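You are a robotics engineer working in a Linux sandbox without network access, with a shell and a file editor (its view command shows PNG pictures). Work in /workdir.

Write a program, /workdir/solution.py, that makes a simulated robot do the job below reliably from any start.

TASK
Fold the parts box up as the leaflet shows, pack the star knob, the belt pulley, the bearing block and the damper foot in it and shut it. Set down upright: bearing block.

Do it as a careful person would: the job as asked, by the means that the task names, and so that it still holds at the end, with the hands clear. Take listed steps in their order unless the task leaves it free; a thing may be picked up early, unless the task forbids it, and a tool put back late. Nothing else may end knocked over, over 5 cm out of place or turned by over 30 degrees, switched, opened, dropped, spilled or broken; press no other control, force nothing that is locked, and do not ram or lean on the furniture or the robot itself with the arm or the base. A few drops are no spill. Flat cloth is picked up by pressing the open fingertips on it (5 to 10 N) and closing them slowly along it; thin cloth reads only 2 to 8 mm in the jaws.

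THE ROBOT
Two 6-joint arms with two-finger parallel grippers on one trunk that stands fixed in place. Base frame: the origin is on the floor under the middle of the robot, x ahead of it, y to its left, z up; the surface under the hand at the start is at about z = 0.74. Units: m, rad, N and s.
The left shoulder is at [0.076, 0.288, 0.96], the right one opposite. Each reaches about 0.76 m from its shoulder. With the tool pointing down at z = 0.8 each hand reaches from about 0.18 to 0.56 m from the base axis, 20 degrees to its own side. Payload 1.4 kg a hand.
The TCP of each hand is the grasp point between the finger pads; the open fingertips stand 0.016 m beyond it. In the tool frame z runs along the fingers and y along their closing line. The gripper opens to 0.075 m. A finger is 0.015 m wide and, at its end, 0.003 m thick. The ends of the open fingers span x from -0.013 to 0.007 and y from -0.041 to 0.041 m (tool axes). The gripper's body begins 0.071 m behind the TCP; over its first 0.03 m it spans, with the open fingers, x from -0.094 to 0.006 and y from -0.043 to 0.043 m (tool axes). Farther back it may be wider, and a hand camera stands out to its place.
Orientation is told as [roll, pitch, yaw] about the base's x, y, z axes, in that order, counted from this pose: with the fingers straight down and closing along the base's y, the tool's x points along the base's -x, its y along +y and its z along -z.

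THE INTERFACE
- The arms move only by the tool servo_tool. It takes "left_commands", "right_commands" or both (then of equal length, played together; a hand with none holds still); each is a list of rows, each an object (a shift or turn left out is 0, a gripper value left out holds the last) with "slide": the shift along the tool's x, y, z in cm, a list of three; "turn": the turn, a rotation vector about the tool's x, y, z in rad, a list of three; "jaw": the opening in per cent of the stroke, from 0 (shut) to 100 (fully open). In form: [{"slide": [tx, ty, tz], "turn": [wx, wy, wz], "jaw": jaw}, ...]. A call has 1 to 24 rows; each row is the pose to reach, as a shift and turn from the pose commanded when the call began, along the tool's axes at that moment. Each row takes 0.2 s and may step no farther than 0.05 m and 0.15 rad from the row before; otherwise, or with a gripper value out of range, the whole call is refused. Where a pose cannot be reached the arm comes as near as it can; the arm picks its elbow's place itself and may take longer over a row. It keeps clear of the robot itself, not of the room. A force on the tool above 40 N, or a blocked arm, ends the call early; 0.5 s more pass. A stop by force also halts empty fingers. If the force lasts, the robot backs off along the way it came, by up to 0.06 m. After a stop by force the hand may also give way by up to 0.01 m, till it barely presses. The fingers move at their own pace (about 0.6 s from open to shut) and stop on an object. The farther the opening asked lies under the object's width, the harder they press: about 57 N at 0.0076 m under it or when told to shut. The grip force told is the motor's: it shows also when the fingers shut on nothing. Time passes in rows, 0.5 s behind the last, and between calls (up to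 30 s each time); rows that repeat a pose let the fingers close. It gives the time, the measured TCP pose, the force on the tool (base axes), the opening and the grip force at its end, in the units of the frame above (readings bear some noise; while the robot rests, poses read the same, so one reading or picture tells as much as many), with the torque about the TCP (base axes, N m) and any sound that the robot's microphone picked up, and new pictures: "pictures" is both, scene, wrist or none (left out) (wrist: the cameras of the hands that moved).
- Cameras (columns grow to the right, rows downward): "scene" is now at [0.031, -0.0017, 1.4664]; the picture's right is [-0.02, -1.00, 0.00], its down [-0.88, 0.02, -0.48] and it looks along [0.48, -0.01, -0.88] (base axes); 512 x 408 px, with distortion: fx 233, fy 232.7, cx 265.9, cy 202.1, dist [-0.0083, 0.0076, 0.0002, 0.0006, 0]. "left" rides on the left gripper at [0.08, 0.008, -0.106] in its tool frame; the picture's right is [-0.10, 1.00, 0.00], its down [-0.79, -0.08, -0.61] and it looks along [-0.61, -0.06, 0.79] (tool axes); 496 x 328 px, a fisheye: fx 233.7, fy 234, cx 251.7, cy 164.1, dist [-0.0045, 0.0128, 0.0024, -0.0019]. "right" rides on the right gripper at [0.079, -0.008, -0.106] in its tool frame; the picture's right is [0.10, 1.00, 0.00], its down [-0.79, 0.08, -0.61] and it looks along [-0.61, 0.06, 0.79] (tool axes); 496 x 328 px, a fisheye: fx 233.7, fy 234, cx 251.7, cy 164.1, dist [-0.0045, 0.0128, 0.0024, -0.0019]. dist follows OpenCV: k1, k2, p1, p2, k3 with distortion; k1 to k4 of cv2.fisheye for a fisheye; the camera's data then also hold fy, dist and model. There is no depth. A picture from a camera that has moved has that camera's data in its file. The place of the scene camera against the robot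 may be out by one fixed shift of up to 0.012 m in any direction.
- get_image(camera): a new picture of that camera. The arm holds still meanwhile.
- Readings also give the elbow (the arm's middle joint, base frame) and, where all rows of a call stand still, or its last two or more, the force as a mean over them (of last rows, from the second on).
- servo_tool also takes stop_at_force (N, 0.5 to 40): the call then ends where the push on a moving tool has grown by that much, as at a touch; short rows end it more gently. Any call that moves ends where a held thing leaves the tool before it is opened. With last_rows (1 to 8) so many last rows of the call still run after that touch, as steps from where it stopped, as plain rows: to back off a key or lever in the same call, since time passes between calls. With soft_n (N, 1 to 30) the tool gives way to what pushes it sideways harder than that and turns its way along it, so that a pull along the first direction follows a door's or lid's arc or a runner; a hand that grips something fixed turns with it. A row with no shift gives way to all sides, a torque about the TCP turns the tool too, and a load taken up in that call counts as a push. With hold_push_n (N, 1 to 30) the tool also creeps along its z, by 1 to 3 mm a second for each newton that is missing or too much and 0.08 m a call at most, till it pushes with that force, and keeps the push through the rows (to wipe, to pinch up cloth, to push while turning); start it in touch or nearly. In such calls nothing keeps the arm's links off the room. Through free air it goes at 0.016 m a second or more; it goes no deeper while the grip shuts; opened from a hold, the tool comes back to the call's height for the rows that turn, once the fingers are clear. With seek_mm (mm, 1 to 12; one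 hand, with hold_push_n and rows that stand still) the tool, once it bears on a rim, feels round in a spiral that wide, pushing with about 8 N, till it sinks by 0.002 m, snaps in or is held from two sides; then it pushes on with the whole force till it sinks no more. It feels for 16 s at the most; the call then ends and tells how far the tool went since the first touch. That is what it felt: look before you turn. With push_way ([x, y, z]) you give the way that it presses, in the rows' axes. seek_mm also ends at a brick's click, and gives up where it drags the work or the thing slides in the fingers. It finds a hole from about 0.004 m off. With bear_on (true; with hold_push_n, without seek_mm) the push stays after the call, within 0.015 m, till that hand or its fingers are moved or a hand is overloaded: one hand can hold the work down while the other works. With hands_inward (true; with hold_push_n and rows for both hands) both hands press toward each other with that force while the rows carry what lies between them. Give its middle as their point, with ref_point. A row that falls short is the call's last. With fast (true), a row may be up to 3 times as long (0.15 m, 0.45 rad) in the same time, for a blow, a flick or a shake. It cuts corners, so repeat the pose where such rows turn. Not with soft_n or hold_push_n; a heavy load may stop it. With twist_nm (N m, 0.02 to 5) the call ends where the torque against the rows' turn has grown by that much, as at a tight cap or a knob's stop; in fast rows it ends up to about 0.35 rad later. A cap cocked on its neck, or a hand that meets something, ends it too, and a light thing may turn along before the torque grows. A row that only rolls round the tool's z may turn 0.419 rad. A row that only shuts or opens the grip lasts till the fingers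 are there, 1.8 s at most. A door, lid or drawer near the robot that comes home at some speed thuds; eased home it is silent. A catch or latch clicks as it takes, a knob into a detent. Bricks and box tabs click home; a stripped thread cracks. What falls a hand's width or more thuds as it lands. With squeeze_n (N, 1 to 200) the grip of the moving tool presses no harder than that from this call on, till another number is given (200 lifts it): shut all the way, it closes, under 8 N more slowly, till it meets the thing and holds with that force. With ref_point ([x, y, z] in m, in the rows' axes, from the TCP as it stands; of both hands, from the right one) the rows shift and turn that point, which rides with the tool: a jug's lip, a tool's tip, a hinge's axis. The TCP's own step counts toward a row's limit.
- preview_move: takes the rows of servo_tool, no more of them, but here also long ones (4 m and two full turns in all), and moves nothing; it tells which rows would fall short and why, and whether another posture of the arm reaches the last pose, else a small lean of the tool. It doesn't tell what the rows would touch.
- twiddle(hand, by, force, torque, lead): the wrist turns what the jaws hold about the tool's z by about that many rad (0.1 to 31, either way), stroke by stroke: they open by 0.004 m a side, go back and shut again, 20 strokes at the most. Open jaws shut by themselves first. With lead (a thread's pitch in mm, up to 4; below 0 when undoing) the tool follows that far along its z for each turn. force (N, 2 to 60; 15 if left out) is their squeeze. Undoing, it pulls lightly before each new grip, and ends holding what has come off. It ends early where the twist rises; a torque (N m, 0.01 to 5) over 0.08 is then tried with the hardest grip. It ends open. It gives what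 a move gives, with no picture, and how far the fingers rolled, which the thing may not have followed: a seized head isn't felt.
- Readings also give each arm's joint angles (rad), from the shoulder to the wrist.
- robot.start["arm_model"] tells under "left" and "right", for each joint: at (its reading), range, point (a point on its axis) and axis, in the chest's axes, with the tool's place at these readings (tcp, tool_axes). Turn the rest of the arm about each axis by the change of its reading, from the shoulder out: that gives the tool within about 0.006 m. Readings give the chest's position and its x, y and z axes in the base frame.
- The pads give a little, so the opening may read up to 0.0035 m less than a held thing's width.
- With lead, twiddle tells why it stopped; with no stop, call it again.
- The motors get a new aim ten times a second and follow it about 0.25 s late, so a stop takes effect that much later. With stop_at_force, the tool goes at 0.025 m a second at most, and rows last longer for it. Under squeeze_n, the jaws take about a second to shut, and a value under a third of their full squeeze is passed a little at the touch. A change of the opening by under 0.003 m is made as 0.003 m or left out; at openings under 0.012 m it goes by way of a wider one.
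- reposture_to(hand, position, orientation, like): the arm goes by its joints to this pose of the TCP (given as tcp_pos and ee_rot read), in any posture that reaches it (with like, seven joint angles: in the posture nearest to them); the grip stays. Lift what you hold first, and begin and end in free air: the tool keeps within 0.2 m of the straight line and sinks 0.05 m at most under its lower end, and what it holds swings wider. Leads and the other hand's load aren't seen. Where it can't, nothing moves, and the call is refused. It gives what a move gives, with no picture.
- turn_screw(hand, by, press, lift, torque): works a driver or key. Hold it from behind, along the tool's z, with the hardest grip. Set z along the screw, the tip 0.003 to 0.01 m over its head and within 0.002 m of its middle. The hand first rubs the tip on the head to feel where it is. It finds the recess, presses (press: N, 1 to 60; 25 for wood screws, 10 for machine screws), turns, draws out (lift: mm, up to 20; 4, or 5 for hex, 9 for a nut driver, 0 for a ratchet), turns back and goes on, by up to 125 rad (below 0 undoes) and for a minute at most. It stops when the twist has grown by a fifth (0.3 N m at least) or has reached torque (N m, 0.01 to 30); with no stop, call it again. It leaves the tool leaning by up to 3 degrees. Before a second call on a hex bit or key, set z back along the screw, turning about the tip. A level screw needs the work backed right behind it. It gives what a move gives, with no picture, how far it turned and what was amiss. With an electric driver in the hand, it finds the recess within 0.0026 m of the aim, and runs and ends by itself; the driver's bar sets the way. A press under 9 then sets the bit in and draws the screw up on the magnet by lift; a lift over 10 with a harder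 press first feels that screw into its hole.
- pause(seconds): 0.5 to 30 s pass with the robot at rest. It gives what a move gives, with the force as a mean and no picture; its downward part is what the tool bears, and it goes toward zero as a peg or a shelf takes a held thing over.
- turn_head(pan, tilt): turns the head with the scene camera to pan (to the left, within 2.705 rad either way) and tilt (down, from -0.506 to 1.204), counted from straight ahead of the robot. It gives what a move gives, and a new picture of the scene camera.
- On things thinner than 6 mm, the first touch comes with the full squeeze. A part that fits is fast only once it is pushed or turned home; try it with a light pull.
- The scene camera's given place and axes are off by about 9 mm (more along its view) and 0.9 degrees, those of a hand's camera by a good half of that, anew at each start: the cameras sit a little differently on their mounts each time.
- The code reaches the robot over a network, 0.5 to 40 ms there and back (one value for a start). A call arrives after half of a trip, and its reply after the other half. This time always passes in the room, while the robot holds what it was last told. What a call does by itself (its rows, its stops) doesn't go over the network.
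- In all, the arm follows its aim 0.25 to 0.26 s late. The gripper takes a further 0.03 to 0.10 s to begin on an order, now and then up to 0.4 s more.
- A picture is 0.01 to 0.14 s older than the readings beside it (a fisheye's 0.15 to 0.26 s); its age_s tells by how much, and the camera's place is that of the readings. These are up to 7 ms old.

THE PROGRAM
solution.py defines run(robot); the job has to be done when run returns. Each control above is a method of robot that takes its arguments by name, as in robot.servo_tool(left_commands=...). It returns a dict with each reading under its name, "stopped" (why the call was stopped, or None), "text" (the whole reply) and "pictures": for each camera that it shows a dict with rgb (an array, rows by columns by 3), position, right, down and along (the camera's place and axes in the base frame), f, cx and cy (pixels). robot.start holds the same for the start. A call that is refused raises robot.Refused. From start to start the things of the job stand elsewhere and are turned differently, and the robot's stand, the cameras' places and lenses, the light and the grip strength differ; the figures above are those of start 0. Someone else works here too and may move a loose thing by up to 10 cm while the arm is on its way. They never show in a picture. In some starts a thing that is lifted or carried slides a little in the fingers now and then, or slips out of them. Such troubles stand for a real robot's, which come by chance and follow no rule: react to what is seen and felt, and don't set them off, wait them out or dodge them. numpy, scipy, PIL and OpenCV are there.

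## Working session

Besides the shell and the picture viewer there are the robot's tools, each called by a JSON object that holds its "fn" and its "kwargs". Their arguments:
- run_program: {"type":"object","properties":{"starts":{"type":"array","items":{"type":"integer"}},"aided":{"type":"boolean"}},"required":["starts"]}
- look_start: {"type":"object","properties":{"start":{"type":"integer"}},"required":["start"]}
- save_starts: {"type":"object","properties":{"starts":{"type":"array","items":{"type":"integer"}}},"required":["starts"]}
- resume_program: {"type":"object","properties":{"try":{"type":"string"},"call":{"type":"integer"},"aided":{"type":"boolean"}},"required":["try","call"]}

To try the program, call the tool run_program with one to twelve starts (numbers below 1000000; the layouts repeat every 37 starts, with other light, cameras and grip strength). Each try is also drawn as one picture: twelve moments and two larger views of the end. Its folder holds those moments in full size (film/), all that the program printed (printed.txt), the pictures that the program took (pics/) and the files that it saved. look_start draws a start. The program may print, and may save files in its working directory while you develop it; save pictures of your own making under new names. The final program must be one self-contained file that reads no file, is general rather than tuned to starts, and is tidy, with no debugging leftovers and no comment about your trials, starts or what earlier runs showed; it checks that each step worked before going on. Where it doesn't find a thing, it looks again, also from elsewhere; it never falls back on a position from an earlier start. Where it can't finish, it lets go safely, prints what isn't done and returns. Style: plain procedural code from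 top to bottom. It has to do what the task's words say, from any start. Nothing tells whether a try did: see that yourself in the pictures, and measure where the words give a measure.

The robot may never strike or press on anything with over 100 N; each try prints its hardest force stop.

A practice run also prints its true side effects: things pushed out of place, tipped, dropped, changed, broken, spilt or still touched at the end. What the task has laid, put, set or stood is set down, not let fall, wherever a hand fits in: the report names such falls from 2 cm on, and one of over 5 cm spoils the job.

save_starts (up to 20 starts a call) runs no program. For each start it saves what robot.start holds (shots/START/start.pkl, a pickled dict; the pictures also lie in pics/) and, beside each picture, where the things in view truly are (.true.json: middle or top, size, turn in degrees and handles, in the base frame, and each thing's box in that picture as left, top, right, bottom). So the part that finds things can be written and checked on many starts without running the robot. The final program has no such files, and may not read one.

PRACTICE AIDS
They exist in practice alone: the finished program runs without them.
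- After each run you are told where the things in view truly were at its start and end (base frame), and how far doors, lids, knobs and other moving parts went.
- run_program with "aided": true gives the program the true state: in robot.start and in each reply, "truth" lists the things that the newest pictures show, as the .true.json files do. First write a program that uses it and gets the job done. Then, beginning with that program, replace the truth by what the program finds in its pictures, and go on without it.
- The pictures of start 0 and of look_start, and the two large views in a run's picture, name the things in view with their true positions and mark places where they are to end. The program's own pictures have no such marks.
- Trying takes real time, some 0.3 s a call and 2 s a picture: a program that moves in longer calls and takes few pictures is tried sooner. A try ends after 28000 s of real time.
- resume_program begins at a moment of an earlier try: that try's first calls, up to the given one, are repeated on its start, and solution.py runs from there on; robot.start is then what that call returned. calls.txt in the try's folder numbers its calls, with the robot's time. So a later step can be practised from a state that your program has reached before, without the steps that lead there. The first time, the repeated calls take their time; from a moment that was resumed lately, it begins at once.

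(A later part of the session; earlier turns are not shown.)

```bash
cd /workdir; cat src/10_motion.py; cat src/90_dev.py
```

```text
import numpy as np
import cv2
from scipy.ndimage import gaussian_filter1d
from scipy.optimize import least_squares
from scipy.spatial.transform import Rotation as Rot

SIDE = {'left': 1, 'right': -1}
OTHER = {'left': 'right', 'right': 'left'}
TABLE = 740.0
DOWN = np.diag([-1.0, 1.0, -1.0])
LIMITS = np.array([[-2.583, 3.019], [-1.535, 2.059], [0.035, 3.054], [-1.535, 1.535], [0.035, 3.106], [-2.059, 2.059]])
STIFFNESS = np.array([270.0, 330, 280, 20, 22, 10])
FRICTION = np.radians([0.05, 0.2, 0.12, 0.25, 0.29, 0.29])
S = {}


class Trouble(Exception):
    """A step could not be brought about."""


# ---------------------------------------------------------------- geometry

def vec(*a):
    return np.array(a, float)


def norm(v):
    return np.linalg.norm(v, axis=-1)


def unit(v):
    return np.asarray(v, float) / norm(v)[..., None]


def sin(a):
    return np.sin(np.radians(a))


def cos(a):
    return np.cos(np.radians(a))


def wrap(a):
    return (a + 180) % 360 - 180


def rx(a):
    return np.array([[1, 0, 0], [0, cos(a), -sin(a)], [0, sin(a), cos(a)]])


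def ry(a):
    return np.array([[cos(a), 0, sin(a)], [0, 1, 0], [-sin(a), 0, cos(a)]])


def rz(a):
    return np.array([[cos(a), -sin(a), 0], [sin(a), cos(a), 0], [0, 0, 1]])


def turn(v):
    return cv2.Rodrigues(np.asarray(v, float))[0]


def turn_of(R):
    return Rot.from_matrix(R).as_rotvec()


# ---------------------------------------------------------------- arms

def pose_for(hand, q):
    """Tool pose for joint angles (rad)."""
    s, d = SIDE[hand], np.degrees(q)
    base, pitch = rz(-s * d[0]), d[1] + d[2] + d[3]
    wrist = vec(20, 0, 0) + ry(d[1]) @ vec(0, 0, 264) + ry(d[1] + d[2]) @ vec(-60, 0, 245) + ry(pitch) @ vec(0, 0, 74)
    R = base @ ry(pitch) @ rx(s * (90 - d[4])) @ rz(-s * d[5])
    return vec(60, 300 * s, 960) + base @ wrist + R @ vec(44, 0, 166.3), R


def joints_for(hand, p, R):
    """Joint angles for a tool pose, and their least distance from a limit (below 0: out of reach)."""
    s = SIDE[hand]
    w = p - R @ vec(44, 0, 166.3) - vec(60, 300 * s, 960)
    az = np.arctan2(w[1], w[0])
    L = rz(-np.degrees(az)) @ R
    z = L[:, 2]
    ph = np.arctan2(z[0], z[2]) % (2 * np.pi)
    a, b = np.hypot(w[0], w[1]) - 20 - 74 * np.sin(ph), w[2] - 74 * np.cos(ph)
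    l1, l2, d = 264, np.hypot(245, 60), np.hypot(a, b)
    e = np.arccos(np.clip((d * d - l1 * l1 - l2 * l2) / (2 * l1 * l2), -1, 1))
    q2 = np.arctan2(a, b) - np.arctan2(l2 * np.sin(e), l1 + l2 * np.cos(e))
    q3 = e + np.arctan2(60, 245)
    x0 = vec(np.cos(ph), 0, -np.sin(ph))
    q = vec(-s * az, q2, q3, ph - q2 - q3, np.arccos(np.clip(-s * z[1], -1, 1)), s * np.arctan2(L[:, 1] @ x0, L[:, 0] @ x0))
    return q, min((q - LIMITS[:, 0]).min(), (LIMITS[:, 1] - q).min(), (l1 + l2 - d) / 100)


def true_pose(hand, q, cal):
    """Where the tool really is when the motors read q; cal holds joint offsets and a shift of the arm's foot."""
    p, R = pose_for(hand, q + np.radians(cal[:6]))
    return p + cal[6:9], R


def motor_joints(hand, p, R):
    """What the motors have to read so that the tool really is at p, R, and the least distance from a limit."""
    cal = S['cal'][hand]
    q, room = joints_for(hand, p - cal[6:9], R)
    q = q - np.radians(cal[:6])
    return q, min((q - LIMITS[:, 0]).min(), (LIMITS[:, 1] - q).min(), room + 0.05)


def give(hand, q, load):
    """How far the soft joints yield when the tool exerts a load (force in N, torque about the TCP in N mm)."""
    if not load.any():
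        return np.zeros(6)
    p, R = pose_for(hand, q)
    moved = [pose_for(hand, q + step) for step in np.eye(6) * 1e-4]
    return vec(*[np.r_[a - p, (A @ R.T)[[2, 0, 1], [1, 2, 0]]] @ load for a, A in moved]) * 10 / STIFFNESS


def call(name, **args):
    reply = getattr(S['robot'], name)(**args)
    if 'left_tcp_pos' in reply:
        S['read'] = reply
    S['reply'] = reply
    return reply


def read_pose(hand):
    r = S['read']
    return vec(*r[hand + '_tcp_pos']) * 1000, Rot.from_euler('xyz', r[hand + '_ee_rot']).as_matrix() @ DOWN


def read_joints(hand):
    return joints_for(hand, *read_pose(hand))[0]


def where(hand):
    return true_pose(hand, read_joints(hand), S['cal'][hand])


def aim(hand):
    return true_pose(hand, S['aim'][hand], S['cal'][hand])


def gap(hand):
    return S['read'][hand + '_finger_gap'] * 1000


def force(hand):
    return vec(*S['read'][hand + '_wrist_force'])


def rest_at(hand, q):
    S['aim'][hand], S['sent'][hand], S['load'][hand], S['trim'][hand] = q, pose_for(hand, q), np.zeros(6), np.zeros(6)


def begin(robot):
    S.clear()
    S.update(robot=robot, reply=robot.start, read=robot.start, views=[], touches=[])
    S.update({key: {} for key in ('aim', 'sent', 'load', 'trim', 'lag', 'jaw', 'cal', 'tips')})
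    for hand in SIDE:
        rest_at(hand, read_joints(hand))
        S['jaw'][hand], S['cal'][hand], S['tips'][hand], S['lag'][hand] = gap(hand), np.zeros(15), [], np.zeros(6)


def jump(hand, p, R):
    """Go through free air to a pose, by the joints."""
    q = motor_joints(hand, p, R)[0]
    p, R = pose_for(hand, q)
    call('reposture_to', hand=hand, position=(p / 1000).tolist(), orientation=Rot.from_matrix(R @ DOWN).as_euler('xyz').tolist())
    rest_at(hand, q)


def command(hand, p, R, opening, load):
    """The pose to send so that the tool, in spite of friction and softness, is at p, R and exerts the load."""
    q = motor_joints(hand, p, R)[0]
    S['lag'][hand] = np.clip(S['lag'][hand] + q - S['aim'][hand], -FRICTION, FRICTION)
    S['aim'][hand], S['jaw'][hand], S['load'][hand] = q, opening, load
    return (*pose_for(hand, q + give(hand, q, load) + S['lag'][hand] + S['trim'][hand]), opening)


def move(left=None, right=None, step=30, **options):
    """Play lists of poses (position, rotation, opening, load; None: unchanged); pose i of both lists is reached together."""
    ways = {h: w for h, w in (('left', left), ('right', right)) if w}
    rows = {h: [] for h in ways}
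    last = {h: (*aim(h), S['jaw'][h], S['load'][h]) for h in ways}
    for i in range(max(len(w) for w in ways.values())):
        goal = {h: [old if new is None else new for new, old in zip(w[min(i, len(w) - 1)], last[h])] for h, w in ways.items()}
        n = 1
        for h in ways:
            (p0, R0, _, f0), (p1, R1, _, f1) = last[h], goal[h]
            far, angle, load = norm(p1 - p0), norm(turn_of(R0.T @ R1)), norm(f1[:3] - f0[:3])
            n = max(n, int(np.ceil(max(far / step, (far + 5 * load) / 42, (angle + 0.015 * load) / 0.125) - 1e-3)))
        for h in ways:
            (p0, R0, j0, f0), (p1, R1, j1, f1) = last[h], goal[h]
            w = turn_of(R0.T @ R1)
            rows[h] += [(p0 + (p1 - p0) * t, R0 @ turn(w * t), j0 + (j1 - j0) * t, f0 + (f1 - f0) * t) for t in np.arange(1, n + 1) / n]
        last = goal
    for first in range(0, len(next(iter(rows.values()))), 24):
        args = dict(options)
        for h in ways:
            p0, R0 = S['sent'][h]
            part = [command(h, *row) for row in rows[h][first:first + 24]]
            args[h + '_commands'] = [{'slide': (R0.T @ (p - p0) / 10).tolist(), 'turn': turn_of(R0.T @ R).tolist(),
                                      'jaw': float(np.clip(j / 0.75, 0, 100))} for p, R, j in part]
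            S['sent'][h] = part[-1][:2]
        reply = call('servo_tool', **args)
        halted = [h for h in ways if reply['stopped'] or h + ' hand out of reach' in reply['text']]
        for h in halted:
            rest_at(h, read_joints(h))
        if halted:
            return False
    return True


def go(hand, *way, **options):
    return move(**{hand: list(way)}, **options)


def settle(*hands, **options):
    """In free air: take out what the joints still lack of their aim."""
    for hand in hands:
        S['trim'][hand] = np.clip(S['trim'][hand] + S['aim'][hand] - read_joints(hand), -0.015, 0.015)
    return move(**{hand: [STAY] for hand in hands}, **options)


STAY = (None, None, None, None)


# ---- dev only
import pickle
np.set_printoptions(precision=1, suppress=True, linewidth=170)
SHORT={'parts box '+k:v for k,v in {'right side':'RS','left side':'LS','right front ear':'RFE','left front ear':'LFE','right back ear':'RBE','left back ear':'LBE','front wall':'FW','wall top':'WT','inner wall':'IW','back wall':'BW','lid':'LID','lid flap':'FL','left lid wing':'LW','right lid wing':'RW'}.items()}
def T():
    return {t['name']:t for t in S['reply'].get('truth',[])}
def tbox():
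    b=T()['parts box']; a=np.radians(b['yaw'])
    ys=[(np.arctan2(t['axis'][1],t['axis'][0])-a+np.pi/4)%(np.pi/2)-np.pi/4 for n,t in T().items() if SHORT.get(n) in('RS','LS','FW','BW')]
    return vec(b['centre'][0]*1000,b['centre'][1]*1000,np.degrees(a+(np.mean(ys) if ys else 0)))+S.get('err',0)
def ts():
    t=T(); b=t.get('parts box')
    s=f"[{b['centre'][0]*1000:.0f} {b['centre'][1]*1000:.0f} {b['yaw']:.0f}"+(f" z{b['centre'][2]*1000:.0f} t{b['tilt']}" if b['tilt'] else '')+'] ' if b else ''
    return s+' '.join(f"{v}{t[k]['now']:.0f}" for k,v in SHORT.items() if k in t and abs(t[k]['now'])>0.4 and v not in S.get('mute',()))
def hs(h):
    p,R=where(h); a,A=aim(h); B=rz(S['places'][-1][2])
    return f"{h[0]} e{B.T@(p-a)} F{np.round(B.T@force(h)).astype(int)} g{gap(h):.0f}"
def log(tag,*hands):
    snd=[f'{k}:{v}' for k,v in S['reply'].items() if 'sound' in k or 'hear' in k]
    i=S['reply'].get('text','').find('out of reach')
    if i>=0: snd.append('SHORT:'+S['reply']['text'][i-11:i]+S['reply']['text'][i+48:i+125])
    print(tag,*[hs(h) for h in hands],ts(),*snd,'STOP:'+S['reply']['stopped'][:90] if S['reply'].get('stopped') else '')
REC=[]
def rec(cam,tag=''):
    r=S['reply']; p=r['pictures'][cam]
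    REC.append(dict(cam=cam,tag=tag,pic={k:v for k,v in p.items() if k not in('light','free')},read={k:v for k,v in S['read'].items() if k not in('pictures','text','truth')},truth=T(),cal=dict(S['cal']),box=S['places'][-1].copy()))
def dump():
    pickle.dump(REC,open('rec.pkl','wb'))
def dev_begin(robot,n):
    begin(robot)
    S['cal'],S['err']=pickle.load(open(f'/workdir/v/cal{n}.pkl','rb'))
    if 'parts box' not in T(): call('get_image',camera='scene')
    S['places']=[tbox()]
def P(pt,R,f=(0,0,16),jaw=None,push=(0,0,0)):
    c,B=box_frame(S['places'][-1]); R=B@R@DOWN; F=B@vec(*push)
    return (c+B@vec(*pt)-R@vec(*f),R,jaw,np.r_[F,np.cross(R@vec(*f),F)])
def tip(h,f=(0,0,16)):
    c,B=box_frame(S['places'][-1]); p,R=where(h)
    return B.T@(p+R@vec(*f)-c)
def park(h):
    go(h,(vec(250,400*SIDE[h],970),DOWN,None,np.zeros(6)))
def lean(toward,by,yaw):
    return rz(toward)@ry(by)@rz(yaw-toward)
def dev_start(robot,n,cal=None):
    dev_begin(robot,n)
    for h in SIDE: jump(h,*where(h))
def look():
    call('get_image',camera='scene'); S['places']=[tbox()]
def ang(n):
    t=T().get('parts box '+n); return t['now'] if t else None
def finger_points(opening, which):
    h,u,v=[a.ravel() for a in np.meshgrid(np.arange(0,72,1.5),np.linspace(0,1,8),[0,1])]
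    return np.vstack([np.stack([6-u*(13+h),s*(opening/2+v*(2.6+0.27*h)),16-h],1) for s in which])
def within(name,pts,slack=0):
    o=np.array(PANELS[name][3],float)
    if name=='inner': o=o[[0,1,10,11]]
    way=unit(np.roll(o,-1,0)-o); d=pts[:,None,:2]-o
    return (way[:,0]*d[...,1]-way[:,1]*d[...,0]>-slack).all(1)
def against(name,folds,spot,R,opening=0,finger=0,push=0,off=0):
    Rp,t=frames(folds)[name]; f=vec(0,finger*opening/2,16)
    pts=(finger_points(opening,[finger] if finger else [-1,1])-f)@(R@DOWN).T@Rp+vec(*spot,0)
    depth=pts[within(name,pts),2].max()
    return P(t+Rp@vec(*spot,-depth-off),R,f,opening,Rp[:,2]*push)
def corner(R,y=0):
    return min(((6,y,16),(-7,y,16)),key=lambda f:(R@DOWN@f)[2])
def via(h,pose):
    p,R=aim(h); go(h,(vec(*p[:2],max(p[2],860)),None,None,np.zeros(6)))
    jump(h,*pose[:2])
def swung(pose,about,Q,shift=(0,0,0),push=None):
    c,B=box_frame(S['places'][-1]); o=c+B@vec(*about); W=B@Q@B.T
    return (o+W@(pose[0]-o)+B@vec(*shift),W@pose[1],None,pose[3] if push is None else np.r_[B@vec(*push),0,0,0])
_move=move
def move(*a,**k):
    ok=_move(*a,**k)
    if not ok and not S.get('lax') and 'stop_at_force' not in k:
        log('HALT'); raise Trouble('halt')
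    return ok
_call=call
def call(name,**a):
    r=_call(name,**a)
    for l in r.get('text','').splitlines():
        if any(w in l.lower() for w in ('click','sound','heard','thud','micro')): print('  SOUND',l[:120])
    return r
def grip(name,folds,spot,heading,flip,opening=None,off=0,cock=0):
    Rp,t=frames(folds)[name]; z=vec(cos(heading),sin(heading),0); y=vec(0,0,flip)
    return P(t+Rp@vec(*spot,1.5+off),Rp@np.stack([np.cross(y,z),y,z],1)@rx(cock)@DOWN,(0,0,0),opening)
```

```bash
cd /workdir; cat src/20_vision.py; cat src/30_calib.py
```

```text
# ---------------------------------------------------------------- the box
# Box frame: origin on the table under the middle of the floor, X to the box's right, Y toward the lid.

def make_panels():
    """name: (parent, point on the hinge, way the panel runs from it, outline starting and ending at the hinge)."""
    panels = {
        'floor': (None, (0, 0), (0, 1), [(-86.5, -71.6), (86.5, -71.6), (86.5, 71.6), (-86.5, 71.6)]),
        'front': ('floor', (0, -71.6), (0, -1), [(-86.8, -71.6), (-86.8, -114.7), (86.8, -114.7), (86.8, -71.6)]),
        'rim': ('front', (0, -114.7), (0, -1), [(-83, -114.7), (-83, -121.5), (83, -121.5), (83, -114.7)]),
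        'inner': ('rim', (0, -121.5), (0, -1), [(-83, -121.5), (-82, -162), (-66, -162), (-64, -165), (-32, -165), (-30, -162),
                                                (30, -162), (32, -165), (64, -165), (66, -162), (82, -162), (83, -121.5)]),
        'back': ('floor', (0, 71.6), (0, 1), [(86.5, 71.6), (86.5, 114.8), (-86.5, 114.8), (-86.5, 71.6)]),
        'lid': ('back', (0, 114.8), (0, 1), [(81.7, 114.8), (81.7, 247.1), (-81.7, 247.1), (-81.7, 114.8)]),
        'flap': ('lid', (0, 247.1), (0, 1), [(77, 247.1), (65.5, 282), (-65.5, 282), (-77, 247.1)]),
    }
    right = {
        'side': ('floor', (86.5, 0), (1, 0), [(86.5, -68.2), (129.5, -68.2), (129.5, 68.2), (86.5, 68.2)]),
        'front ear': ('side', (108, -68.2), (0, -1), [(90.3, -68.2), (90.3, -123.5), (118, -123.5), (127.5, -104), (127.5, -68.2)]),
        'back ear': ('side', (108, 68.2), (0, 1), [(127.5, 68.2), (127.5, 100), (118, 118), (90.3, 118), (90.3, 68.2)]),
        'wing': ('lid', (81.7, 180), (1, 0), [(81.7, 122), (94, 127), (106, 141), (116.5, 160), (116.5, 226), (81.7, 241)]),
    }
    for word, s in (('right ', 1), ('left ', -1)):
        for name, (parent, at, way, outline) in right.items():
            panels[word + name] = (word + parent if parent == 'side' else parent, (s * at[0], at[1]), (s * way[0], way[1]),
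                                   [(s * x, y) for x, y in outline][::s])
    return panels


PANELS = make_panels()
UP = vec(0, 0, 1)


def frames(folds):
    """Per panel the turn and shift that take points of the flat blank to their folded place."""
    out = {}
    for name, (parent, at, way, _) in PANELS.items():
        R, t = out.get(parent, (np.eye(3), np.zeros(3)))
        own, pivot = turn(np.cross(vec(*way, 0), UP) * np.radians(folds.get(name, 0))), vec(*at, 1.5)
        out[name] = R @ own, t + R @ (pivot - own @ pivot)
    return out


def make_marks():
    """Short pieces of the dark lines on the blank: (panel, kind, middle, direction, half length)."""
    lines = []
    for name, (parent, at, way, outline) in PANELS.items():
        hinges = [(vec(*p[1]), vec(*p[2])) for p in PANELS.values() if p[0] == name]
        if parent:
            a, b = vec(*outline[0], 3), vec(*outline[-1], 3)
            if name not in ('rim', 'inner'):
                lines.append((name, 'crease', a + unit(b - a) * 6, b - unit(b - a) * 6))
            for a, b in zip(np.array(outline[:-1]), np.array(outline[1:])):
                if norm(b - a) > 12 and not any(abs((a - h) @ w) + abs((b - h) @ w) < 0.1 for h, w in hinges):
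                    lines.append((name, 'edge', vec(*a, 1.5), vec(*b, 1.5)))
    for s in (1, -1):
        lines.append(('floor', 'slot', vec(33 * s, -64.6, 2.2), vec(64 * s, -64.6, 2.2)))
    marks = []
    for name, kind, a, b in lines:
        n = max(1, round(norm(b - a) / 16))
        marks += [(name, kind, a + (b - a) * (i + 0.5) / n, unit(b - a), norm(b - a) / n / 2) for i in range(n)]
    return [np.array(column) for column in zip(*marks)]


MARKS = make_marks()


def hidden(points, eye, placed):
    """Which points lie behind some panel, seen from the eye."""
    out = np.zeros(len(points), bool)
    for name, (R, t) in placed.items():
        a, e = (points - t) @ R, (eye - t) @ R
        outline = np.array(PANELS[name][3], float)
        way = unit(np.roll(outline, -1, 0) - outline)
        if name == 'inner':
            outline, way = outline[[0, 1, 10, 11]], unit(outline[[1, 10, 11, 0]] - outline[[0, 1, 10, 11]])
        for face in (0.0, 3.0):
            share = (face - a[:, 2]) / (e[2] - a[:, 2] + 1e-9)
            hit = (a + (e - a) * share[:, None])[:, None, :2] - outline
            within = (way[:, 0] * hit[..., 1] - way[:, 1] * hit[..., 0] > -1).all(1)
            out |= within & (share * norm(e - a) > 5) & (share < 1)
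    return out


def visible_marks(folds, eye, skip=()):
    """The marks to be expected from the eye: their numbers, middles and directions."""
    placed = frames(folds)
    names, kinds, middle, way, _ = MARKS
    R, t = np.array([placed[n][0] for n in names]), np.array([placed[n][1] for n in names])
    m, d, up = np.einsum('nij,nj->ni', R, middle) + t, np.einsum('nij,nj->ni', R, way), R[:, :, 2]
    look = unit(eye - m)
    flat = np.array([abs(folds.get(n, 0)) < 12 for n in names])
    good = np.where(kinds == 'edge', (np.cross(d, up) * look).sum(1) > 0.22, flat & ((up * look).sum(1) > 0.3))
    good &= ~hidden(m, eye, placed) & ~np.isin(names, list(skip)) & (abs((d * look).sum(1)) < 0.93)
    return np.nonzero(good)[0], m[good], d[good]


# ---------------------------------------------------------------- cameras

def camera_of(pic):
    return pic['position'] * 1000, np.stack([pic['right'], pic['down'], pic['along']], 1)


def project(pic, cam, points):
    q = (points - cam[0]) @ cam[1]
    x, y, z, k = q[..., 0], q[..., 1], q[..., 2], pic['dist']
    if pic['model'] == 'fisheye':
        r = np.hypot(x, y) + 1e-9
        t = np.arctan2(r, z)
        t2 = np.minimum(t * t, 2.5)
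        d = t * (1 + t2 * (k[0] + t2 * (k[1] + t2 * (k[2] + t2 * k[3])))) / r
        a, b = x * d, y * d
    else:
        x, y = x / np.maximum(z, 1), y / np.maximum(z, 1)
        r2 = np.minimum(x * x + y * y, 4)
        d = 1 + r2 * (k[0] + r2 * (k[1] + r2 * k[4]))
        a = x * d + 2 * k[2] * x * y + k[3] * (r2 + 2 * x * x)
        b = y * d + k[2] * (r2 + 2 * y * y) + 2 * k[3] * x * y
    return np.stack([pic['f'] * a + pic['cx'], pic['fy'] * b + pic['cy']], -1)


def sample(image, uv, how=cv2.INTER_LINEAR):
    flat = uv.reshape(uv.shape[0], -1, 2).astype(np.float32)
    return cv2.remap(image, flat[..., 0], flat[..., 1], how).reshape(uv.shape[:-1] + image.shape[2:])


def prepare(pic):
    """Add the log brightness and a mask of what may be card or table (not gripper, robot or lens rim)."""
    if 'light' not in pic:
        rgb = pic['rgb'].astype(np.float32)
        soft = cv2.GaussianBlur(rgb, (0, 0), 0.8)
        level = np.percentile(soft[..., 0], 75)
        warm = (soft[..., 0] - soft[..., 2] > 0.16 * soft[..., 0]) & (soft[..., 0] > 0.3 * level)
        warm = cv2.morphologyEx(warm.astype(np.uint8), cv2.MORPH_CLOSE, cv2.getStructuringElement(cv2.MORPH_ELLIPSE, (9, 9)))
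        pic['light'] = np.log(np.maximum(rgb.mean(2), 0.25 * level))
        pic['free'] = cv2.erode(warm, np.ones((3, 3), np.uint8), borderValue=0)
    return pic


def find_marks(pic, cam, folds, reach, skip=()):
    """Search across each expected mark, up to reach mm, for a dark line. Gives numbers, picture points and normals."""
    ids, m, d = visible_marks(folds, cam[0], skip)
    centre = project(pic, cam, m)
    inside = sample(pic['free'], centre[None], cv2.INTER_NEAREST)[0] > 0 if len(ids) else np.zeros(0, bool)
    ids, m, d, centre = ids[inside], m[inside], d[inside], centre[inside]
    if not len(ids):
        return ids, centre, centre, 0
    along = project(pic, cam, m[:, None] + d[:, None] * (MARKS[4][ids, None] * np.linspace(-0.9, 0.9, 11))[..., None])
    normal = unit((along[:, -1] - along[:, 0])[:, ::-1] * [-1, 1])
    pixel = np.clip(pic['f'] / norm(m - cam[0]), 0.55, 2.0)
    steps = np.arange(-2 * reach - 12, 2 * reach + 13) / 2
    uv = along[:, None] + steps[None, :, None, None] * (normal * pixel[:, None])[:, None, None]
    profile = sample(pic['light'], uv).mean(2)
    free = cv2.erode(sample(pic['free'], uv, cv2.INTER_NEAREST).min(2), np.ones((1, 13), np.uint8))
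    ridge = gaussian_filter1d(profile, 3.0, axis=1, order=2, mode='nearest') * 9
    crease = (MARKS[1][ids] == 'crease')[:, None]
    slope = abs(gaussian_filter1d(profile, 3.0, axis=1, order=1, mode='nearest')) * 3
    worth = np.where(crease, np.minimum(ridge, 0.07 - ridge), ridge - 0.012) - 0.4 * slope
    peak = (ridge > np.roll(ridge, 1, 1)) & (ridge >= np.roll(ridge, -1, 1)) & (free > 0) & (abs(steps) <= reach)
    worth = np.where(peak, worth * np.exp(-0.5 * (steps / reach) ** 2), 0)
    i, j = np.arange(len(ids)), np.clip(worth.argmax(1), 1, len(steps) - 2)
    a, b, c = ridge[i, j - 1], ridge[i, j], ridge[i, j + 1]
    offset = steps[j] + 0.25 * (a - c) / np.minimum(a - 2 * b + c, -1e-9)
    good = worth[i, j] > 0.004
    return ids[good], (centre + normal * (offset * pixel)[:, None])[good], normal[good], len(ids)


def mark_places(folds, ids):
    placed, out = frames(folds), np.zeros((len(ids), 3))
    for name in set(MARKS[0][ids]):
        own = MARKS[0][ids] == name
        out[own] = MARKS[2][ids[own]] @ placed[name][0].T + placed[name][1]
    return out


def top_view_ridges(pic, cam, xs, ys):
    """The picture laid onto the card's plane: second derivatives of the brightness (xx, xy, yy) and where they are valid."""
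    X, Y = np.meshgrid(xs, ys)
    uv = project(pic, cam, np.stack([X, Y, 0 * X + 2.5], -1))
    light = cv2.GaussianBlur(sample(pic['light'], uv), (0, 0), 1.0)
    free = cv2.erode(sample(pic['free'], uv, cv2.INTER_NEAREST), np.ones((5, 5), np.uint8))
    return [cv2.Sobel(light, cv2.CV_32F, i, 2 - i) * free / 4 for i in (2, 1, 0)], free


def shift_search(pic, cam, folds, spread):
    """A camera place, within spread mm and a few degrees of cam, from which the flat marks lie on dark lines."""
    ids, m, d = visible_marks(folds, cam[0])
    low = m[:, 2] < 4
    ids, m, d = ids[low], m[low], d[low]
    n, best = int(spread / 2), (-1, cam)
    xs, ys = np.arange(-140 - 2 * n, 141 + 2 * n, 2.0), np.arange(-170 - 2 * n, 291 + 2 * n, 2.0)
    templates = np.zeros((2, 231, 141), np.float32)
    for mid, way, half in zip(m, d, MARKS[4][ids]):
        if abs(way[:2]).max() > 0.99:
            a, b = [tuple(np.round((mid[:2] + way[:2] * half * s + [140, 170]) / 2).astype(int)) for s in (1, -1)]
            cv2.line(templates[int(abs(way[0]) > 0.5)], a, b, 1, 1)
    templates = [cv2.GaussianBlur(t, (0, 0), 1.2) for t in templates]
    for yaw in np.arange(-4, 5) * spread / 25:
        for scale in 1 + np.arange(-2, 3) * spread / 1500:
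            tried = rz(yaw) @ cam[0] * [1, 1, scale], rz(yaw) @ cam[1]
            (xx, _, yy), _ = top_view_ridges(pic, tried, xs, ys)
            ridges = cv2.blur(xx, (1, 7)), cv2.blur(yy, (7, 1))
            score = sum(cv2.matchTemplate(np.clip(r, -0.004, 0.016), t, cv2.TM_CCORR) for r, t in zip(ridges, templates))
            row, column = np.unravel_index(score.argmax(), score.shape)
            if score.max() > best[0]:
                best = score.max(), (tried[0] - vec(column - n, row - n, 0) * 2, tried[1])
    return best[1]


def fit_view(pic, cam, folds, reach, slack, loose=(), skip=()):
    """Fit the camera's place in the box frame, and the loose folds, to the dark lines in a picture.

    slack is how far (mm, degrees) cam may be off. Gives a dict with the camera, the folds and how well they are known.
    """
    prepare(pic)
    pivot = cam[0] + cam[1][:, 2] * 150
    scale = vec(*[slack[0]] * 3, *[slack[1]] * 3, *[10] * len(loose))

    def unpack(x):
        R = turn(np.radians(x[3:6]))
        return (pivot + R @ (cam[0] - pivot) + x[:3], R @ cam[1]), {**folds, **{n: folds.get(n, 0) + a for n, a in zip(loose, x[6:])}}

    x = np.zeros(len(scale))
    for far in [r for r in (12, 10, 8, 6, 5, 4, 3, 3, 2) if r <= reach]:
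        ids, uv, normal, expected = find_marks(pic, *unpack(x), far, skip)
        if len(ids) < 6:
            return {'cam': cam, 'folds': folds, 'count': 0, 'share': 0, 'seen': {}}
        noise = max(1, far / 3) * np.hypot(0.25, 0.35 * pic['f'] / norm(mark_places(folds, ids) - cam[0]))
        fixed = mark_places(folds, ids)

        def misses(x):
            c, f = unpack(x)
            return ((project(pic, c, mark_places(f, ids) if loose else fixed) - uv) * normal).sum(1) / noise

        for _ in range(4):
            e = misses(x)
            J = np.stack([(misses(x + step) - e) / 0.01 for step in np.eye(len(x)) * 0.01], 1)
            w = 1 / (1 + e * e / 2)
            info = J.T @ (J * w[:, None])
            x = x - np.linalg.solve(info + np.diag(scale ** -2), J.T @ (w * e) + x / scale ** 2)
    agree = abs(misses(x)) < 2
    c, f = unpack(x)
    cov = np.linalg.inv(info + np.diag((scale * 10) ** -2))
    return {'cam': c, 'folds': f, 'pivot': pivot + x[:3], 'cov': cov[:6, :6], 'count': int(agree.sum()), 'share': agree.sum() / expected,
            'seen': {n: int((MARKS[0][ids[agree]] == n).sum()) for n in PANELS}}


# ---------------------------------------------------------------- calibration
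# Per arm: six joint offsets (degrees), the shift of its foot, and the shift and turn of its camera.

CAL_SPREAD = vec(1.0, 1.5, 1.5, 3, 2.5, 2.5, 3, 2, 1, 8, 4, 12, 0.4, 0.4, 0.4)


def box_frame(box):
    return vec(box[0], box[1], TABLE), rz(box[2])


def mounted(mount, cal):
    return mount[0] + cal[9:12], turn(np.radians(cal[12:15])) @ mount[1]


def expected_camera(view, cal, box):
    """The place of a hand's camera in the box frame."""
    (p, R), (m, M), (c, B) = true_pose(view['hand'], view['q'], cal), mounted(view['mount'], cal), box_frame(box)
    return B.T @ (p + R @ m - c), B.T @ R @ M


def view_of(hand, pic):
    (p, R), (c, C) = read_pose(hand), camera_of(pic)
    return {'hand': hand, 'pic': pic, 'q': joints_for(hand, p, R)[0], 'mount': (R.T @ (c - p), R.T @ C), 'gap': gap(hand)}


def tip_points(opening):
    return np.array([[TIP[0], s * (opening / 2 + TIP[1]), TIP[2]] for s in (-1, 1)])


TIP = (6.0, 2.6, 16.0)


def note_fingertips(view):
    """Find the two open fingertips in a hand's picture; they tell where its camera sits."""
    pic, found = view['pic'], []
    for u, v in project(pic, view['mount'], tip_points(view['gap'])):
        x0, y0 = int(u) - 32, int(v) - 30
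        patch = cv2.resize(pic['rgb'][y0:y0 + 70, x0:x0 + 64, 0].astype(np.float32), None, fx=4, fy=4, interpolation=cv2.INTER_CUBIC)
        dark, bright = np.percentile(patch, [2, 70])
        labels = cv2.connectedComponents((patch < (dark + bright) / 2).astype(np.uint8))[1]
        lowest = labels[-1][labels[-1] > 0]
        if bright < 2 * dark or not len(lowest):
            return
        rows, columns = np.nonzero(labels == np.bincount(lowest).argmax())
        end = (rows > rows.min() + 4) & (rows < rows.min() + 16)
        if rows.min() < 8 or not 20 < end.sum() < 350 or np.ptp(columns[end]) > 40:
            return
        found.append([x0 + (columns[end].mean() + 0.5) / 4 - 0.5, y0 + (rows.min() + 0.5) / 4 - 0.5])
    S['tips'][view['hand']].append((view, np.array(found)))


def view_misses(view, cal, box):
    """How far a fitted camera lies from the expected one, in units of what it may."""
    (p, R), fit = expected_camera(view, cal, box), view['fit']
    D = R @ fit['cam'][1].T
    shift = p + D @ (fit['pivot'] - fit['cam'][0]) - fit['pivot']
    return view['weight'] @ np.r_[shift, np.degrees(cv2.Rodrigues(D)[0].ravel())]


def keep_view(view):
    """File a fitted view under the box's present place."""
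    cov = view['fit']['cov'] + np.diag(vec(0.8, 0.8, 0.6, 0.25, 0.25, 0.25) ** 2)
    view['weight'], view['place'] = np.linalg.inv(np.linalg.cholesky(cov)), len(S['places']) - 1
    S['views'].append(view)


def calibrate():
    """Fit both arms' errors and the box's places to all views, fingertips and touches."""
    def unpack(x):
        return {'left': x[:15], 'right': x[15:30]}, x[30:].reshape(-1, 3)

    def terms():
        own = {'left': np.arange(15), 'right': np.arange(15, 30)}
        for view in S['views']:
            yield np.r_[own[view['hand']], 30 + 3 * view['place'] + np.arange(3)], lambda y, v=view: view_misses(v, y[:15], y[15:])
        for hand in SIDE:
            for view, uv in S['tips'][hand][-8:]:
                yield own[hand], lambda y, v=view, uv=uv: (project(v['pic'], mounted(v['mount'], y), tip_points(v['gap'])) - uv).ravel() / 1.2
        for hand, q, corners, height in S['touches']:
            def low(y, hand=hand, q=q, corners=corners, height=height):
                p, R = true_pose(hand, q, y)
                return vec((p[2] + (corners @ R[2]).min() - height) / 0.7)
            yield own[hand], low

    x = np.r_[S['cal']['left'], S['cal']['right'], np.ravel(S['places'])]
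    centre = np.r_[np.zeros(30), x[30:]]
    spread = np.r_[CAL_SPREAD, CAL_SPREAD, [30, 30, 10] * len(S['places'])]
    for rounds in range(6):
        H, g = np.diag(spread ** -2.0), (x - centre) / spread ** 2
        for ids, misses in terms():
            e = misses(x[ids])
            J = np.stack([(misses(x[ids] + step) - e) / 0.01 for step in np.eye(len(ids)) * 0.01], 1)
            w = 1 / (1 + (e @ e) / len(e) / (4 if rounds > 1 else 100))
            H[np.ix_(ids, ids)] += w * J.T @ J
            g[ids] += w * J.T @ e
        change = np.linalg.solve(H, g)
        x = x - change
        if rounds > 1 and abs(change).max() < 0.1:
            break
    S['cal'], places = unpack(x)
    S['places'] = list(places)
```

```bash
cd /workdir; cat src/40_survey.py; for f in g0 g2 g3 g4 k0; do echo "### $f"; cat exp/$f.py; done
```

```text
# ---------------------------------------------------------------- the table from above

CELL = 3.0
MAP_X, MAP_Y = np.meshgrid(np.arange(120, 860, CELL), np.arange(-420, 660, CELL), indexing='ij')


def outline_points(step):
    """Points along the outlines of all panels of the flat blank."""
    sides = [(a, b) for _, _, _, o in PANELS.values() for a, b in zip(np.array(o), np.roll(o, -1, 0))]
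    return np.vstack([np.linspace(a, b, int(norm(b - a) / step) + 1, endpoint=False) for a, b in sides])


def colours(rgb):
    """Redness, yellowness and brightness, all as logarithms."""
    r, g, b = np.moveaxis(np.log(rgb.astype(np.float32) + 3), -1, 0)
    return r - g, g - b, (r + g + b) / 3


def disc(size):
    return cv2.getStructuringElement(cv2.MORPH_ELLIPSE, (size, size))


def table_map(pic):
    """The scene picture laid onto the table: its colours, and where they are those of wood or card."""
    top = sample(cv2.GaussianBlur(pic['rgb'].astype(np.float32), (0, 0), 0.6),
                 project(pic, camera_of(pic), np.stack([MAP_X, MAP_Y, 0 * MAP_X + TABLE], -1)))
    red, yellow, light = colours(top)
    middle = (abs(MAP_X - 520) < 170) & (abs(MAP_Y - 100) < 150)
    red, yellow, light = [c - np.median(c[middle]) for c in (red, yellow, light)]
    wood = (abs(red) < 0.11) & (abs(yellow) < 0.2) & (light > -0.6)
    return red, yellow, light, cv2.morphologyEx(wood.astype(np.uint8), cv2.MORPH_OPEN, disc(3))


def find_table_edge(light):
    """The x of the table's near edge, or of where the robot's plate hides it."""
    profile = np.median(light[:, (MAP_Y[0] > -200) & (MAP_Y[0] < 450)], axis=1)
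    rise = profile[3:] - profile[:-3]
    steep = np.nonzero((rise > 0.2) & (MAP_X[3:, 0] < 400))[0]
    return MAP_X[steep[-1] + 1, 0] if len(steep) else 190.0


def find_blank(red, yellow, light, wood):
    """Match the flat blank's outline (card is yellower than wood) and creases. Gives its place and the match's lead."""
    inner = cv2.erode(wood, disc(5)).astype(np.float32)
    tint = (yellow - 1.5 * red) * inner
    tint = np.clip(tint - cv2.GaussianBlur(tint, (0, 0), 25) / (cv2.GaussianBlur(inner, (0, 0), 25) + 1e-3), -0.05, 0.05) * inner
    soft = cv2.GaussianBlur(light, (0, 0), 0.8)
    layers = np.dstack([tint, soft, inner])
    cell = lambda points: np.round((np.array(points)[..., 1::-1] + [195, 159]) / CELL * 16).astype(np.int32)
    shape, lines = np.zeros((107, 170), np.float32), np.zeros((2, 107, 170), np.float32)
    for _, _, _, outline in PANELS.values():
        cv2.fillPoly(shape, [cell(outline)], 1, shift=4)
    for _, kind, middle, way, half in zip(*MARKS):
        if kind != 'edge':
            cv2.line(lines[int(abs(way[1]) > 0.5)], *[tuple(cell(middle + way * half * s).tolist()) for s in (1, -1)], 1, 1, shift=4)
    rim = cv2.GaussianBlur(shape, (0, 0), 1) - cv2.GaussianBlur(shape, (0, 0), 6)
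    lines = [cv2.GaussianBlur(t, (0, 0), 0.9) for t in lines]
    X, Y = np.meshgrid(np.arange(-480, 480, CELL), np.arange(-510, 630, CELL), indexing='ij')
    found = []
    for yaw in np.arange(-180, 180, 2.5):
        spots = np.stack([X, Y], -1) @ rz(yaw)[:2, :2].T + [400, 170]
        t, s, ok = cv2.split(sample(layers, (spots - [MAP_X[0, 0], MAP_Y[0, 0]])[..., ::-1] / CELL))
        ridges = [cv2.blur(cv2.Sobel(s, cv2.CV_32F, 2 - 2 * i, 2 * i) * (ok > 0.99), (1 + 6 * i, 7 - 6 * i)) for i in (0, 1)]
        score = cv2.matchTemplate(t, rim, cv2.TM_CCORR)
        score += 0.5 * sum(cv2.matchTemplate(np.clip(r, -0.06, 0.06), line, cv2.TM_CCORR) for r, line in zip(ridges, lines))
        i, j = np.unravel_index(score.argmax(), score.shape)
        found.append((score.max(), vec(*spots[i + 53, j + 65], yaw)))
    score, place = max(found, key=lambda f: f[0])
    return place, score / max(s for s, p in found if abs(wrap(p[2] - place[2])) > 20)


def find_things(wood):
    """Signed distance (mm) from whatever stands on the table, and how far left the things to the right of the box come."""
    things = cv2.morphologyEx(((wood == 0) & (MAP_X > S['edge'] + 12)).astype(np.uint8), cv2.MORPH_OPEN, disc(5))
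    things = cv2.morphologyEx(things, cv2.MORPH_CLOSE, disc(9))
    count, labels, sizes, _ = cv2.connectedComponentsWithStats(things)
    reach = -150.0
    for i in range(1, count):
        own = labels == i
        near = own & (MAP_X < 700)
        if sizes[i, cv2.CC_STAT_AREA] < 120:
            things[own] = 0
        elif near.any() and np.median(MAP_Y[near]) < S['places'][-1][1] - 80:
            reach = max(reach, MAP_Y[near].max())
    free, inside = [cv2.distanceTransform(m, cv2.DIST_L2, 5) for m in (1 - things, things)]
    return (free - inside) * CELL, reach


def plan_path(start, goal):
    """Places on the way of the flat blank from start to goal that keep it on the table and clear of other things."""
    turned = wrap(goal[2] - start[2])
    yaws = start[2] + turned * np.linspace(0, 1, int(max(abs(turned) / 8, norm(goal[:2] - start[:2]) / 25, 2)) + 1)
    grid = np.stack(np.meshgrid(np.arange(250, 511, 10.0), np.arange(0, 351, 10.0)), -1).reshape(-1, 2)
    outline, apart = outline_points(30), norm(grid[:, None] - grid) ** 2
    cost, steps = norm(grid - start[:2]) ** 2, []
    for yaw in yaws[1:-1]:
        cells = (grid[:, None] + outline @ rz(yaw)[:2, :2].T - [MAP_X[0, 0], MAP_Y[0, 0]]) / CELL
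        clear = sample(S['clear'] - 15, cells[..., ::-1]).min(1)
        cost = cost + 20 * np.minimum(clear, 0) ** 2 + 20 * np.minimum(grid[:, 0] - S['edge'] - 70, 0) ** 2
        steps.append((cost[:, None] + apart).argmin(0))
        cost = (cost[:, None] + apart).min(0)
    path, cell = [goal], norm(grid - goal[:2]).argmin()
    for yaw, step in zip(yaws[-2:0:-1], steps[::-1]):
        cell = step[cell]
        path.insert(0, vec(*grid[cell], yaw))
    path[-1] = vec(*goal[:2], yaws[-1])
    return [start] + path
### g0
def holder(h,x,y,by=25,toward=None,yaw=90):
    R=lean(90+90*SIDE[h] if toward is None else toward,by,yaw)
    return lambda z=3,push=(0,0,0):P((x,y,z),R,jaw=0,push=push)
def side(s):
    w,h=('right','left') if s>0 else ('left','right'); name=w+' side'
    hold=holder(h,-45*s,0,28)
    f=(0,-15*s,16); R=lean(90-90*s,5,90)
    at=lambda x,z,R,fx=0,fz=0:P((s*x,0,z),R,f,30,(s*fx,0,fz))
    def arc(a,r,R,N,t,back=0): return at(86.5-back+r*cos(a)+1.5*sin(a),1.5+r*sin(a)-1.5*cos(a),R,-N*cos(a)-t*sin(a),-N*sin(a)+t*cos(a))
    move(**{h:[hold(80),hold(8)],w:[at(135,80,R),at(135,8,R)]})
    go(h,hold(),hold(push=(0,0,-22)),step=10)
    for N in (18,22,26):
        go(w,at(135,8,R),at(135,0,R),at(135,0,R,0,-6),at(128,0,R,-10,-6),step=5)
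        move(**{h:[hold(push=(s*N*.6,0,-28))],w:[at(128,0,R,-N,-5),*[arc(a,43,R,N,min(3,a*.3),1.5) for a in (3,12,20,28)],STAY,STAY,STAY]},step=4,pictures='wrist'); log('lift',w)
        move(**{h:[hold(push=(0,0,-22))],w:[arc(24,43,R,0,0),at(140,20,R)]},pictures='wrist'); log('free',w)
        if ang(name)>4.5: break
    R2=lean(90-90*s,35,90)
    go(w,at(140,6,R2),step=15)
    go(w,at(136,1.7,R2,0,-4),at(124,1.7,R2,-6,-3),arc(15,38,R2,3,2),arc(30,36,R2,2,3),step=5)
    go(w,*[arc(a,33,R2,0,5) for a in range(45,141,5)],step=10,pictures='wrist'); log('over',w)
    call('pause',seconds=6)
    go(w,*[arc(a,33,R2,0,0) for a in range(140,65,-10)],at(125,70,R2),step=10)
    go(h,hold(),hold(80)); look(); log('side done')
def ear(s,e,top=150):
    w,h=('right','left') if s>0 else ('left','right'); name=w+(' front ear' if e<0 else ' back ear')
    hold=holder(h,-40*s,-25*e,28)
    def arc(a,push=1,off=0,up=0):
        t=np.clip((a-50)/40,0,1)
        R=lean(90-s*(90+20+a*.3),30-8*t,90-35*s)
        p=against(name,{w+' side':82,name:a},(s*(96+20*t),e*(68.2+48-10*t)),R,push=push*1.0,off=off)
        return (p[0]+[0,0,up],*p[1:])
    move(**{h:[hold(80),hold(8)],w:[arc(0,0,12,70),arc(0,0,12)]})
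    go(h,hold(),hold(push=(0,0,-15)),step=10)
    for a0,a1 in ((0,30),(35,60),(65,90),(95,120),(125,top)):
        go(w,*[arc(a) for a in range(a0,a1+1,5)],step=10,pictures='wrist'); log(a1,w)
    call('pause',seconds=6)
    go(w,*[arc(a,0) for a in range(top,70,-15)],arc(70,0,0,60),step=15)
    go(h,hold(),hold(80)); look(); log('ear done')
### g2
def front_tip(top=50):
    h='left'
    go('right',(aim('right')[0]+[0,-60,40],None,None,None)); park('right')
    R=rx(-15)@lean(180,3,90)
    at=lambda up,jaw:P((-86.5-(22+up)*.05,-38,23+up),R,(0,0,0),jaw)
    via(h,at(80,26)); go(h,at(60,26),at(0,26),step=15)
    go(h,at(0,0),STAY,STAY,STAY,squeeze_n=40)
    g=at(0,0)
    go(h,*[swung(g,(0,-71.6,0),rx(t),(0,0,3)) for t in np.linspace(0,top,5)],step=10); log(top,h)
    call('pause',seconds=3)
    go(h,*[swung(g,(0,-71.6,0),rx(t),(0,0,1)) for t in np.linspace(top,0,6)],step=15)
    go(h,at(0,26),STAY,STAY,at(70,26)); look(); log('tipped')
def front_roll(X=20):
    w,h='right','left'
    hold=holder(h,-38,32,25,toward=-158,yaw=43)
    R=ry(26)@lean(-90,8,180); g=50
    def on(f,r,i,s,push=2,off=0): return against('inner',{'front':f,'rim':r,'inner':i},(X,-121.5-s),R,np.clip(f*.6,14,46) if r<10 else 46,-1,push,off)
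    go(h,hold(90),hold(8)); go(h,hold(),hold(push=(0,0,-20)),step=10)
    via(w,P((X,-175,90),R,(0,-7,16),14))
    go(w,P((X,-175,15),R,(0,-7,16),14),step=15)
    go(w,*[on(*k) for k in ((22,2,2,29,0),(45,6,5,27),(70,8,7,30),(90,8,7,33),(92,15,12,33,4),(92,35,13,33,4),(92,55,14,33,4),(91,75,15,32,4),(90,92,21,30,4),(90,97,35,29,4))],step=6); log('up',w)
    R=ry(26)@lean(-90,0,180)
    go(w,P((X,-68.2,17),R,corner(R),46,(0,0,-3)),P((X,-68.2,3.5),R,corner(R),46,(0,-2,-2)),STAY,step=4,pictures='wrist'); log('down',w)
    S['lax']=True
    for g in (14,8,6,10.5):
        go(w,(None,None,g,None),STAY,STAY,STAY,pictures='wrist'); log(g,w); print(S['reply']['stopped'] or '')
    call('pause',seconds=2); look(); log('wait',w)
    go(w,(None,None,24,None),STAY,STAY); go(w,P((X,-68,80),R)); go(h,hold(),hold(80)); look(); log('done')
def run(robot):
    dev_start(robot,32); look()
    front_roll()
### g3
def over(s,top=149,F=12):
    w,h=('right','left') if s>0 else ('left','right'); name=w+' side'
    hold=holder(h,-45*s,0,28)
    R=lean(90-90*s,25,90)
    def arc(a,push,off=0): return against(name,{name:a},(s*(86.5+35),0),R,0,0,push,off)
    go(h,hold(80)); go(w,P((s*110,0,80),R,jaw=0))
    go(h,hold(8),hold(),hold(push=(0,0,-20)),step=10)
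    go(w,arc(79,0,5),*[arc(a,4) for a in range(80,136,11)],arc(top,F),STAY,step=8); log(top,w)
    call('pause',seconds=6); look(); log('held',w)
    go(w,*[arc(a,0) for a in range(140,75,-10)],P((s*110,0,80),R),step=10)
    go(h,hold(),hold(80)); look(); log('side done')
def ear(s,e,top=148,side=88,first=-25):
    w,h=('right','left') if s>0 else ('left','right'); name=w+(' front ear' if e<0 else ' back ear')
    hold=holder(h,-40*s,-25*e,28)
    def arc(a,push=1,off=0,up=0):
        t=np.clip((a-50)/40,0,1)
        R=lean(90-s*(90+20+a*.3),30-8*t,90-35*s)
        p=against(name,{w+' side':side,name:a},(s*(96+20*t),e*(68.2+48-10*t)),R,push=push*1.0,off=off)
        return (p[0]+[0,0,up],*p[1:])
    move(**{h:[hold(80),hold(8)],w:[arc(first,0,10,70),arc(first,0,10)]})
    go(h,hold(),hold(push=(0,0,-15)),step=10)
    for a0,a1 in ((first,60),(65,top)):
        go(w,*[arc(a) for a in np.linspace(a0,a1,12)],step=10,pictures='wrist'); log(a1,w)
    call('pause',seconds=6)
    go(w,*[arc(a,0) for a in range(top,70,-15)],arc(70,0,0,60),step=15)
    go(h,hold(),hold(80)); look(); log('ear done')
def run(robot):
    dev_start(robot,32); look()
    over(-1); over(1); ear(1,-1); ear(-1,-1)
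### g4
def run(robot):
    dev_start(robot,32); look()
    park('left')
    w='right'; R=lean(0,10,90)
    at=lambda z,f=0:P((0,-68,z),R,jaw=0,push=(0,0,-f))
    via(w,at(80)); go(w,at(50),at(47),step=10)
    for f in (5,10,15,20,25,30):
        go(w,at(46,f),STAY,pictures='wrist'); log(f,w)
    go(w,at(47),at(100),pictures='both'); look(); log('done')
### k0
def side_grip(h,Y,by):
    R=rx(by)@rz(90); s=-SIDE[h]
    return lambda up=0,jaw=0:P((86.5*s,Y-up*.2,26+up),R,(0,0,0),jaw)
def take(h,at):
    via(h,at(80,26)); go(h,at(60,26),at(0,26),step=15)
    go(h,at(0,0),STAY,STAY,STAY,squeeze_n=40)
def leave(h,at):
    go(h,(None,None,26,None),STAY,STAY,at(70,26))
def back_ear(s,top=150):
    w='right' if s>0 else 'left'; name=w+' back ear'
    R=turn(np.radians([25,28,0] if s>0 else [3,-15,0]))@rz(78)
    def arc(a,push=1,off=0,up=0):
        p=against(name,{w+' side':89,name:a},(s*108,68.2+38),R,push=push*1.0,off=off)
        return (p[0]+[0,0,up],*p[1:])
    via(w,arc(-15,0,10,70)); go(w,arc(-15,0,10))
    go(w,*[arc(a) for a in np.linspace(-15,top,22)],step=10,pictures='wrist'); log(top,w)
    call('pause',seconds=6)
    go(w,*[arc(a,0) for a in range(top,70,-15)],arc(70,0,0,70),step=15)
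    look(); log('ear done')
```

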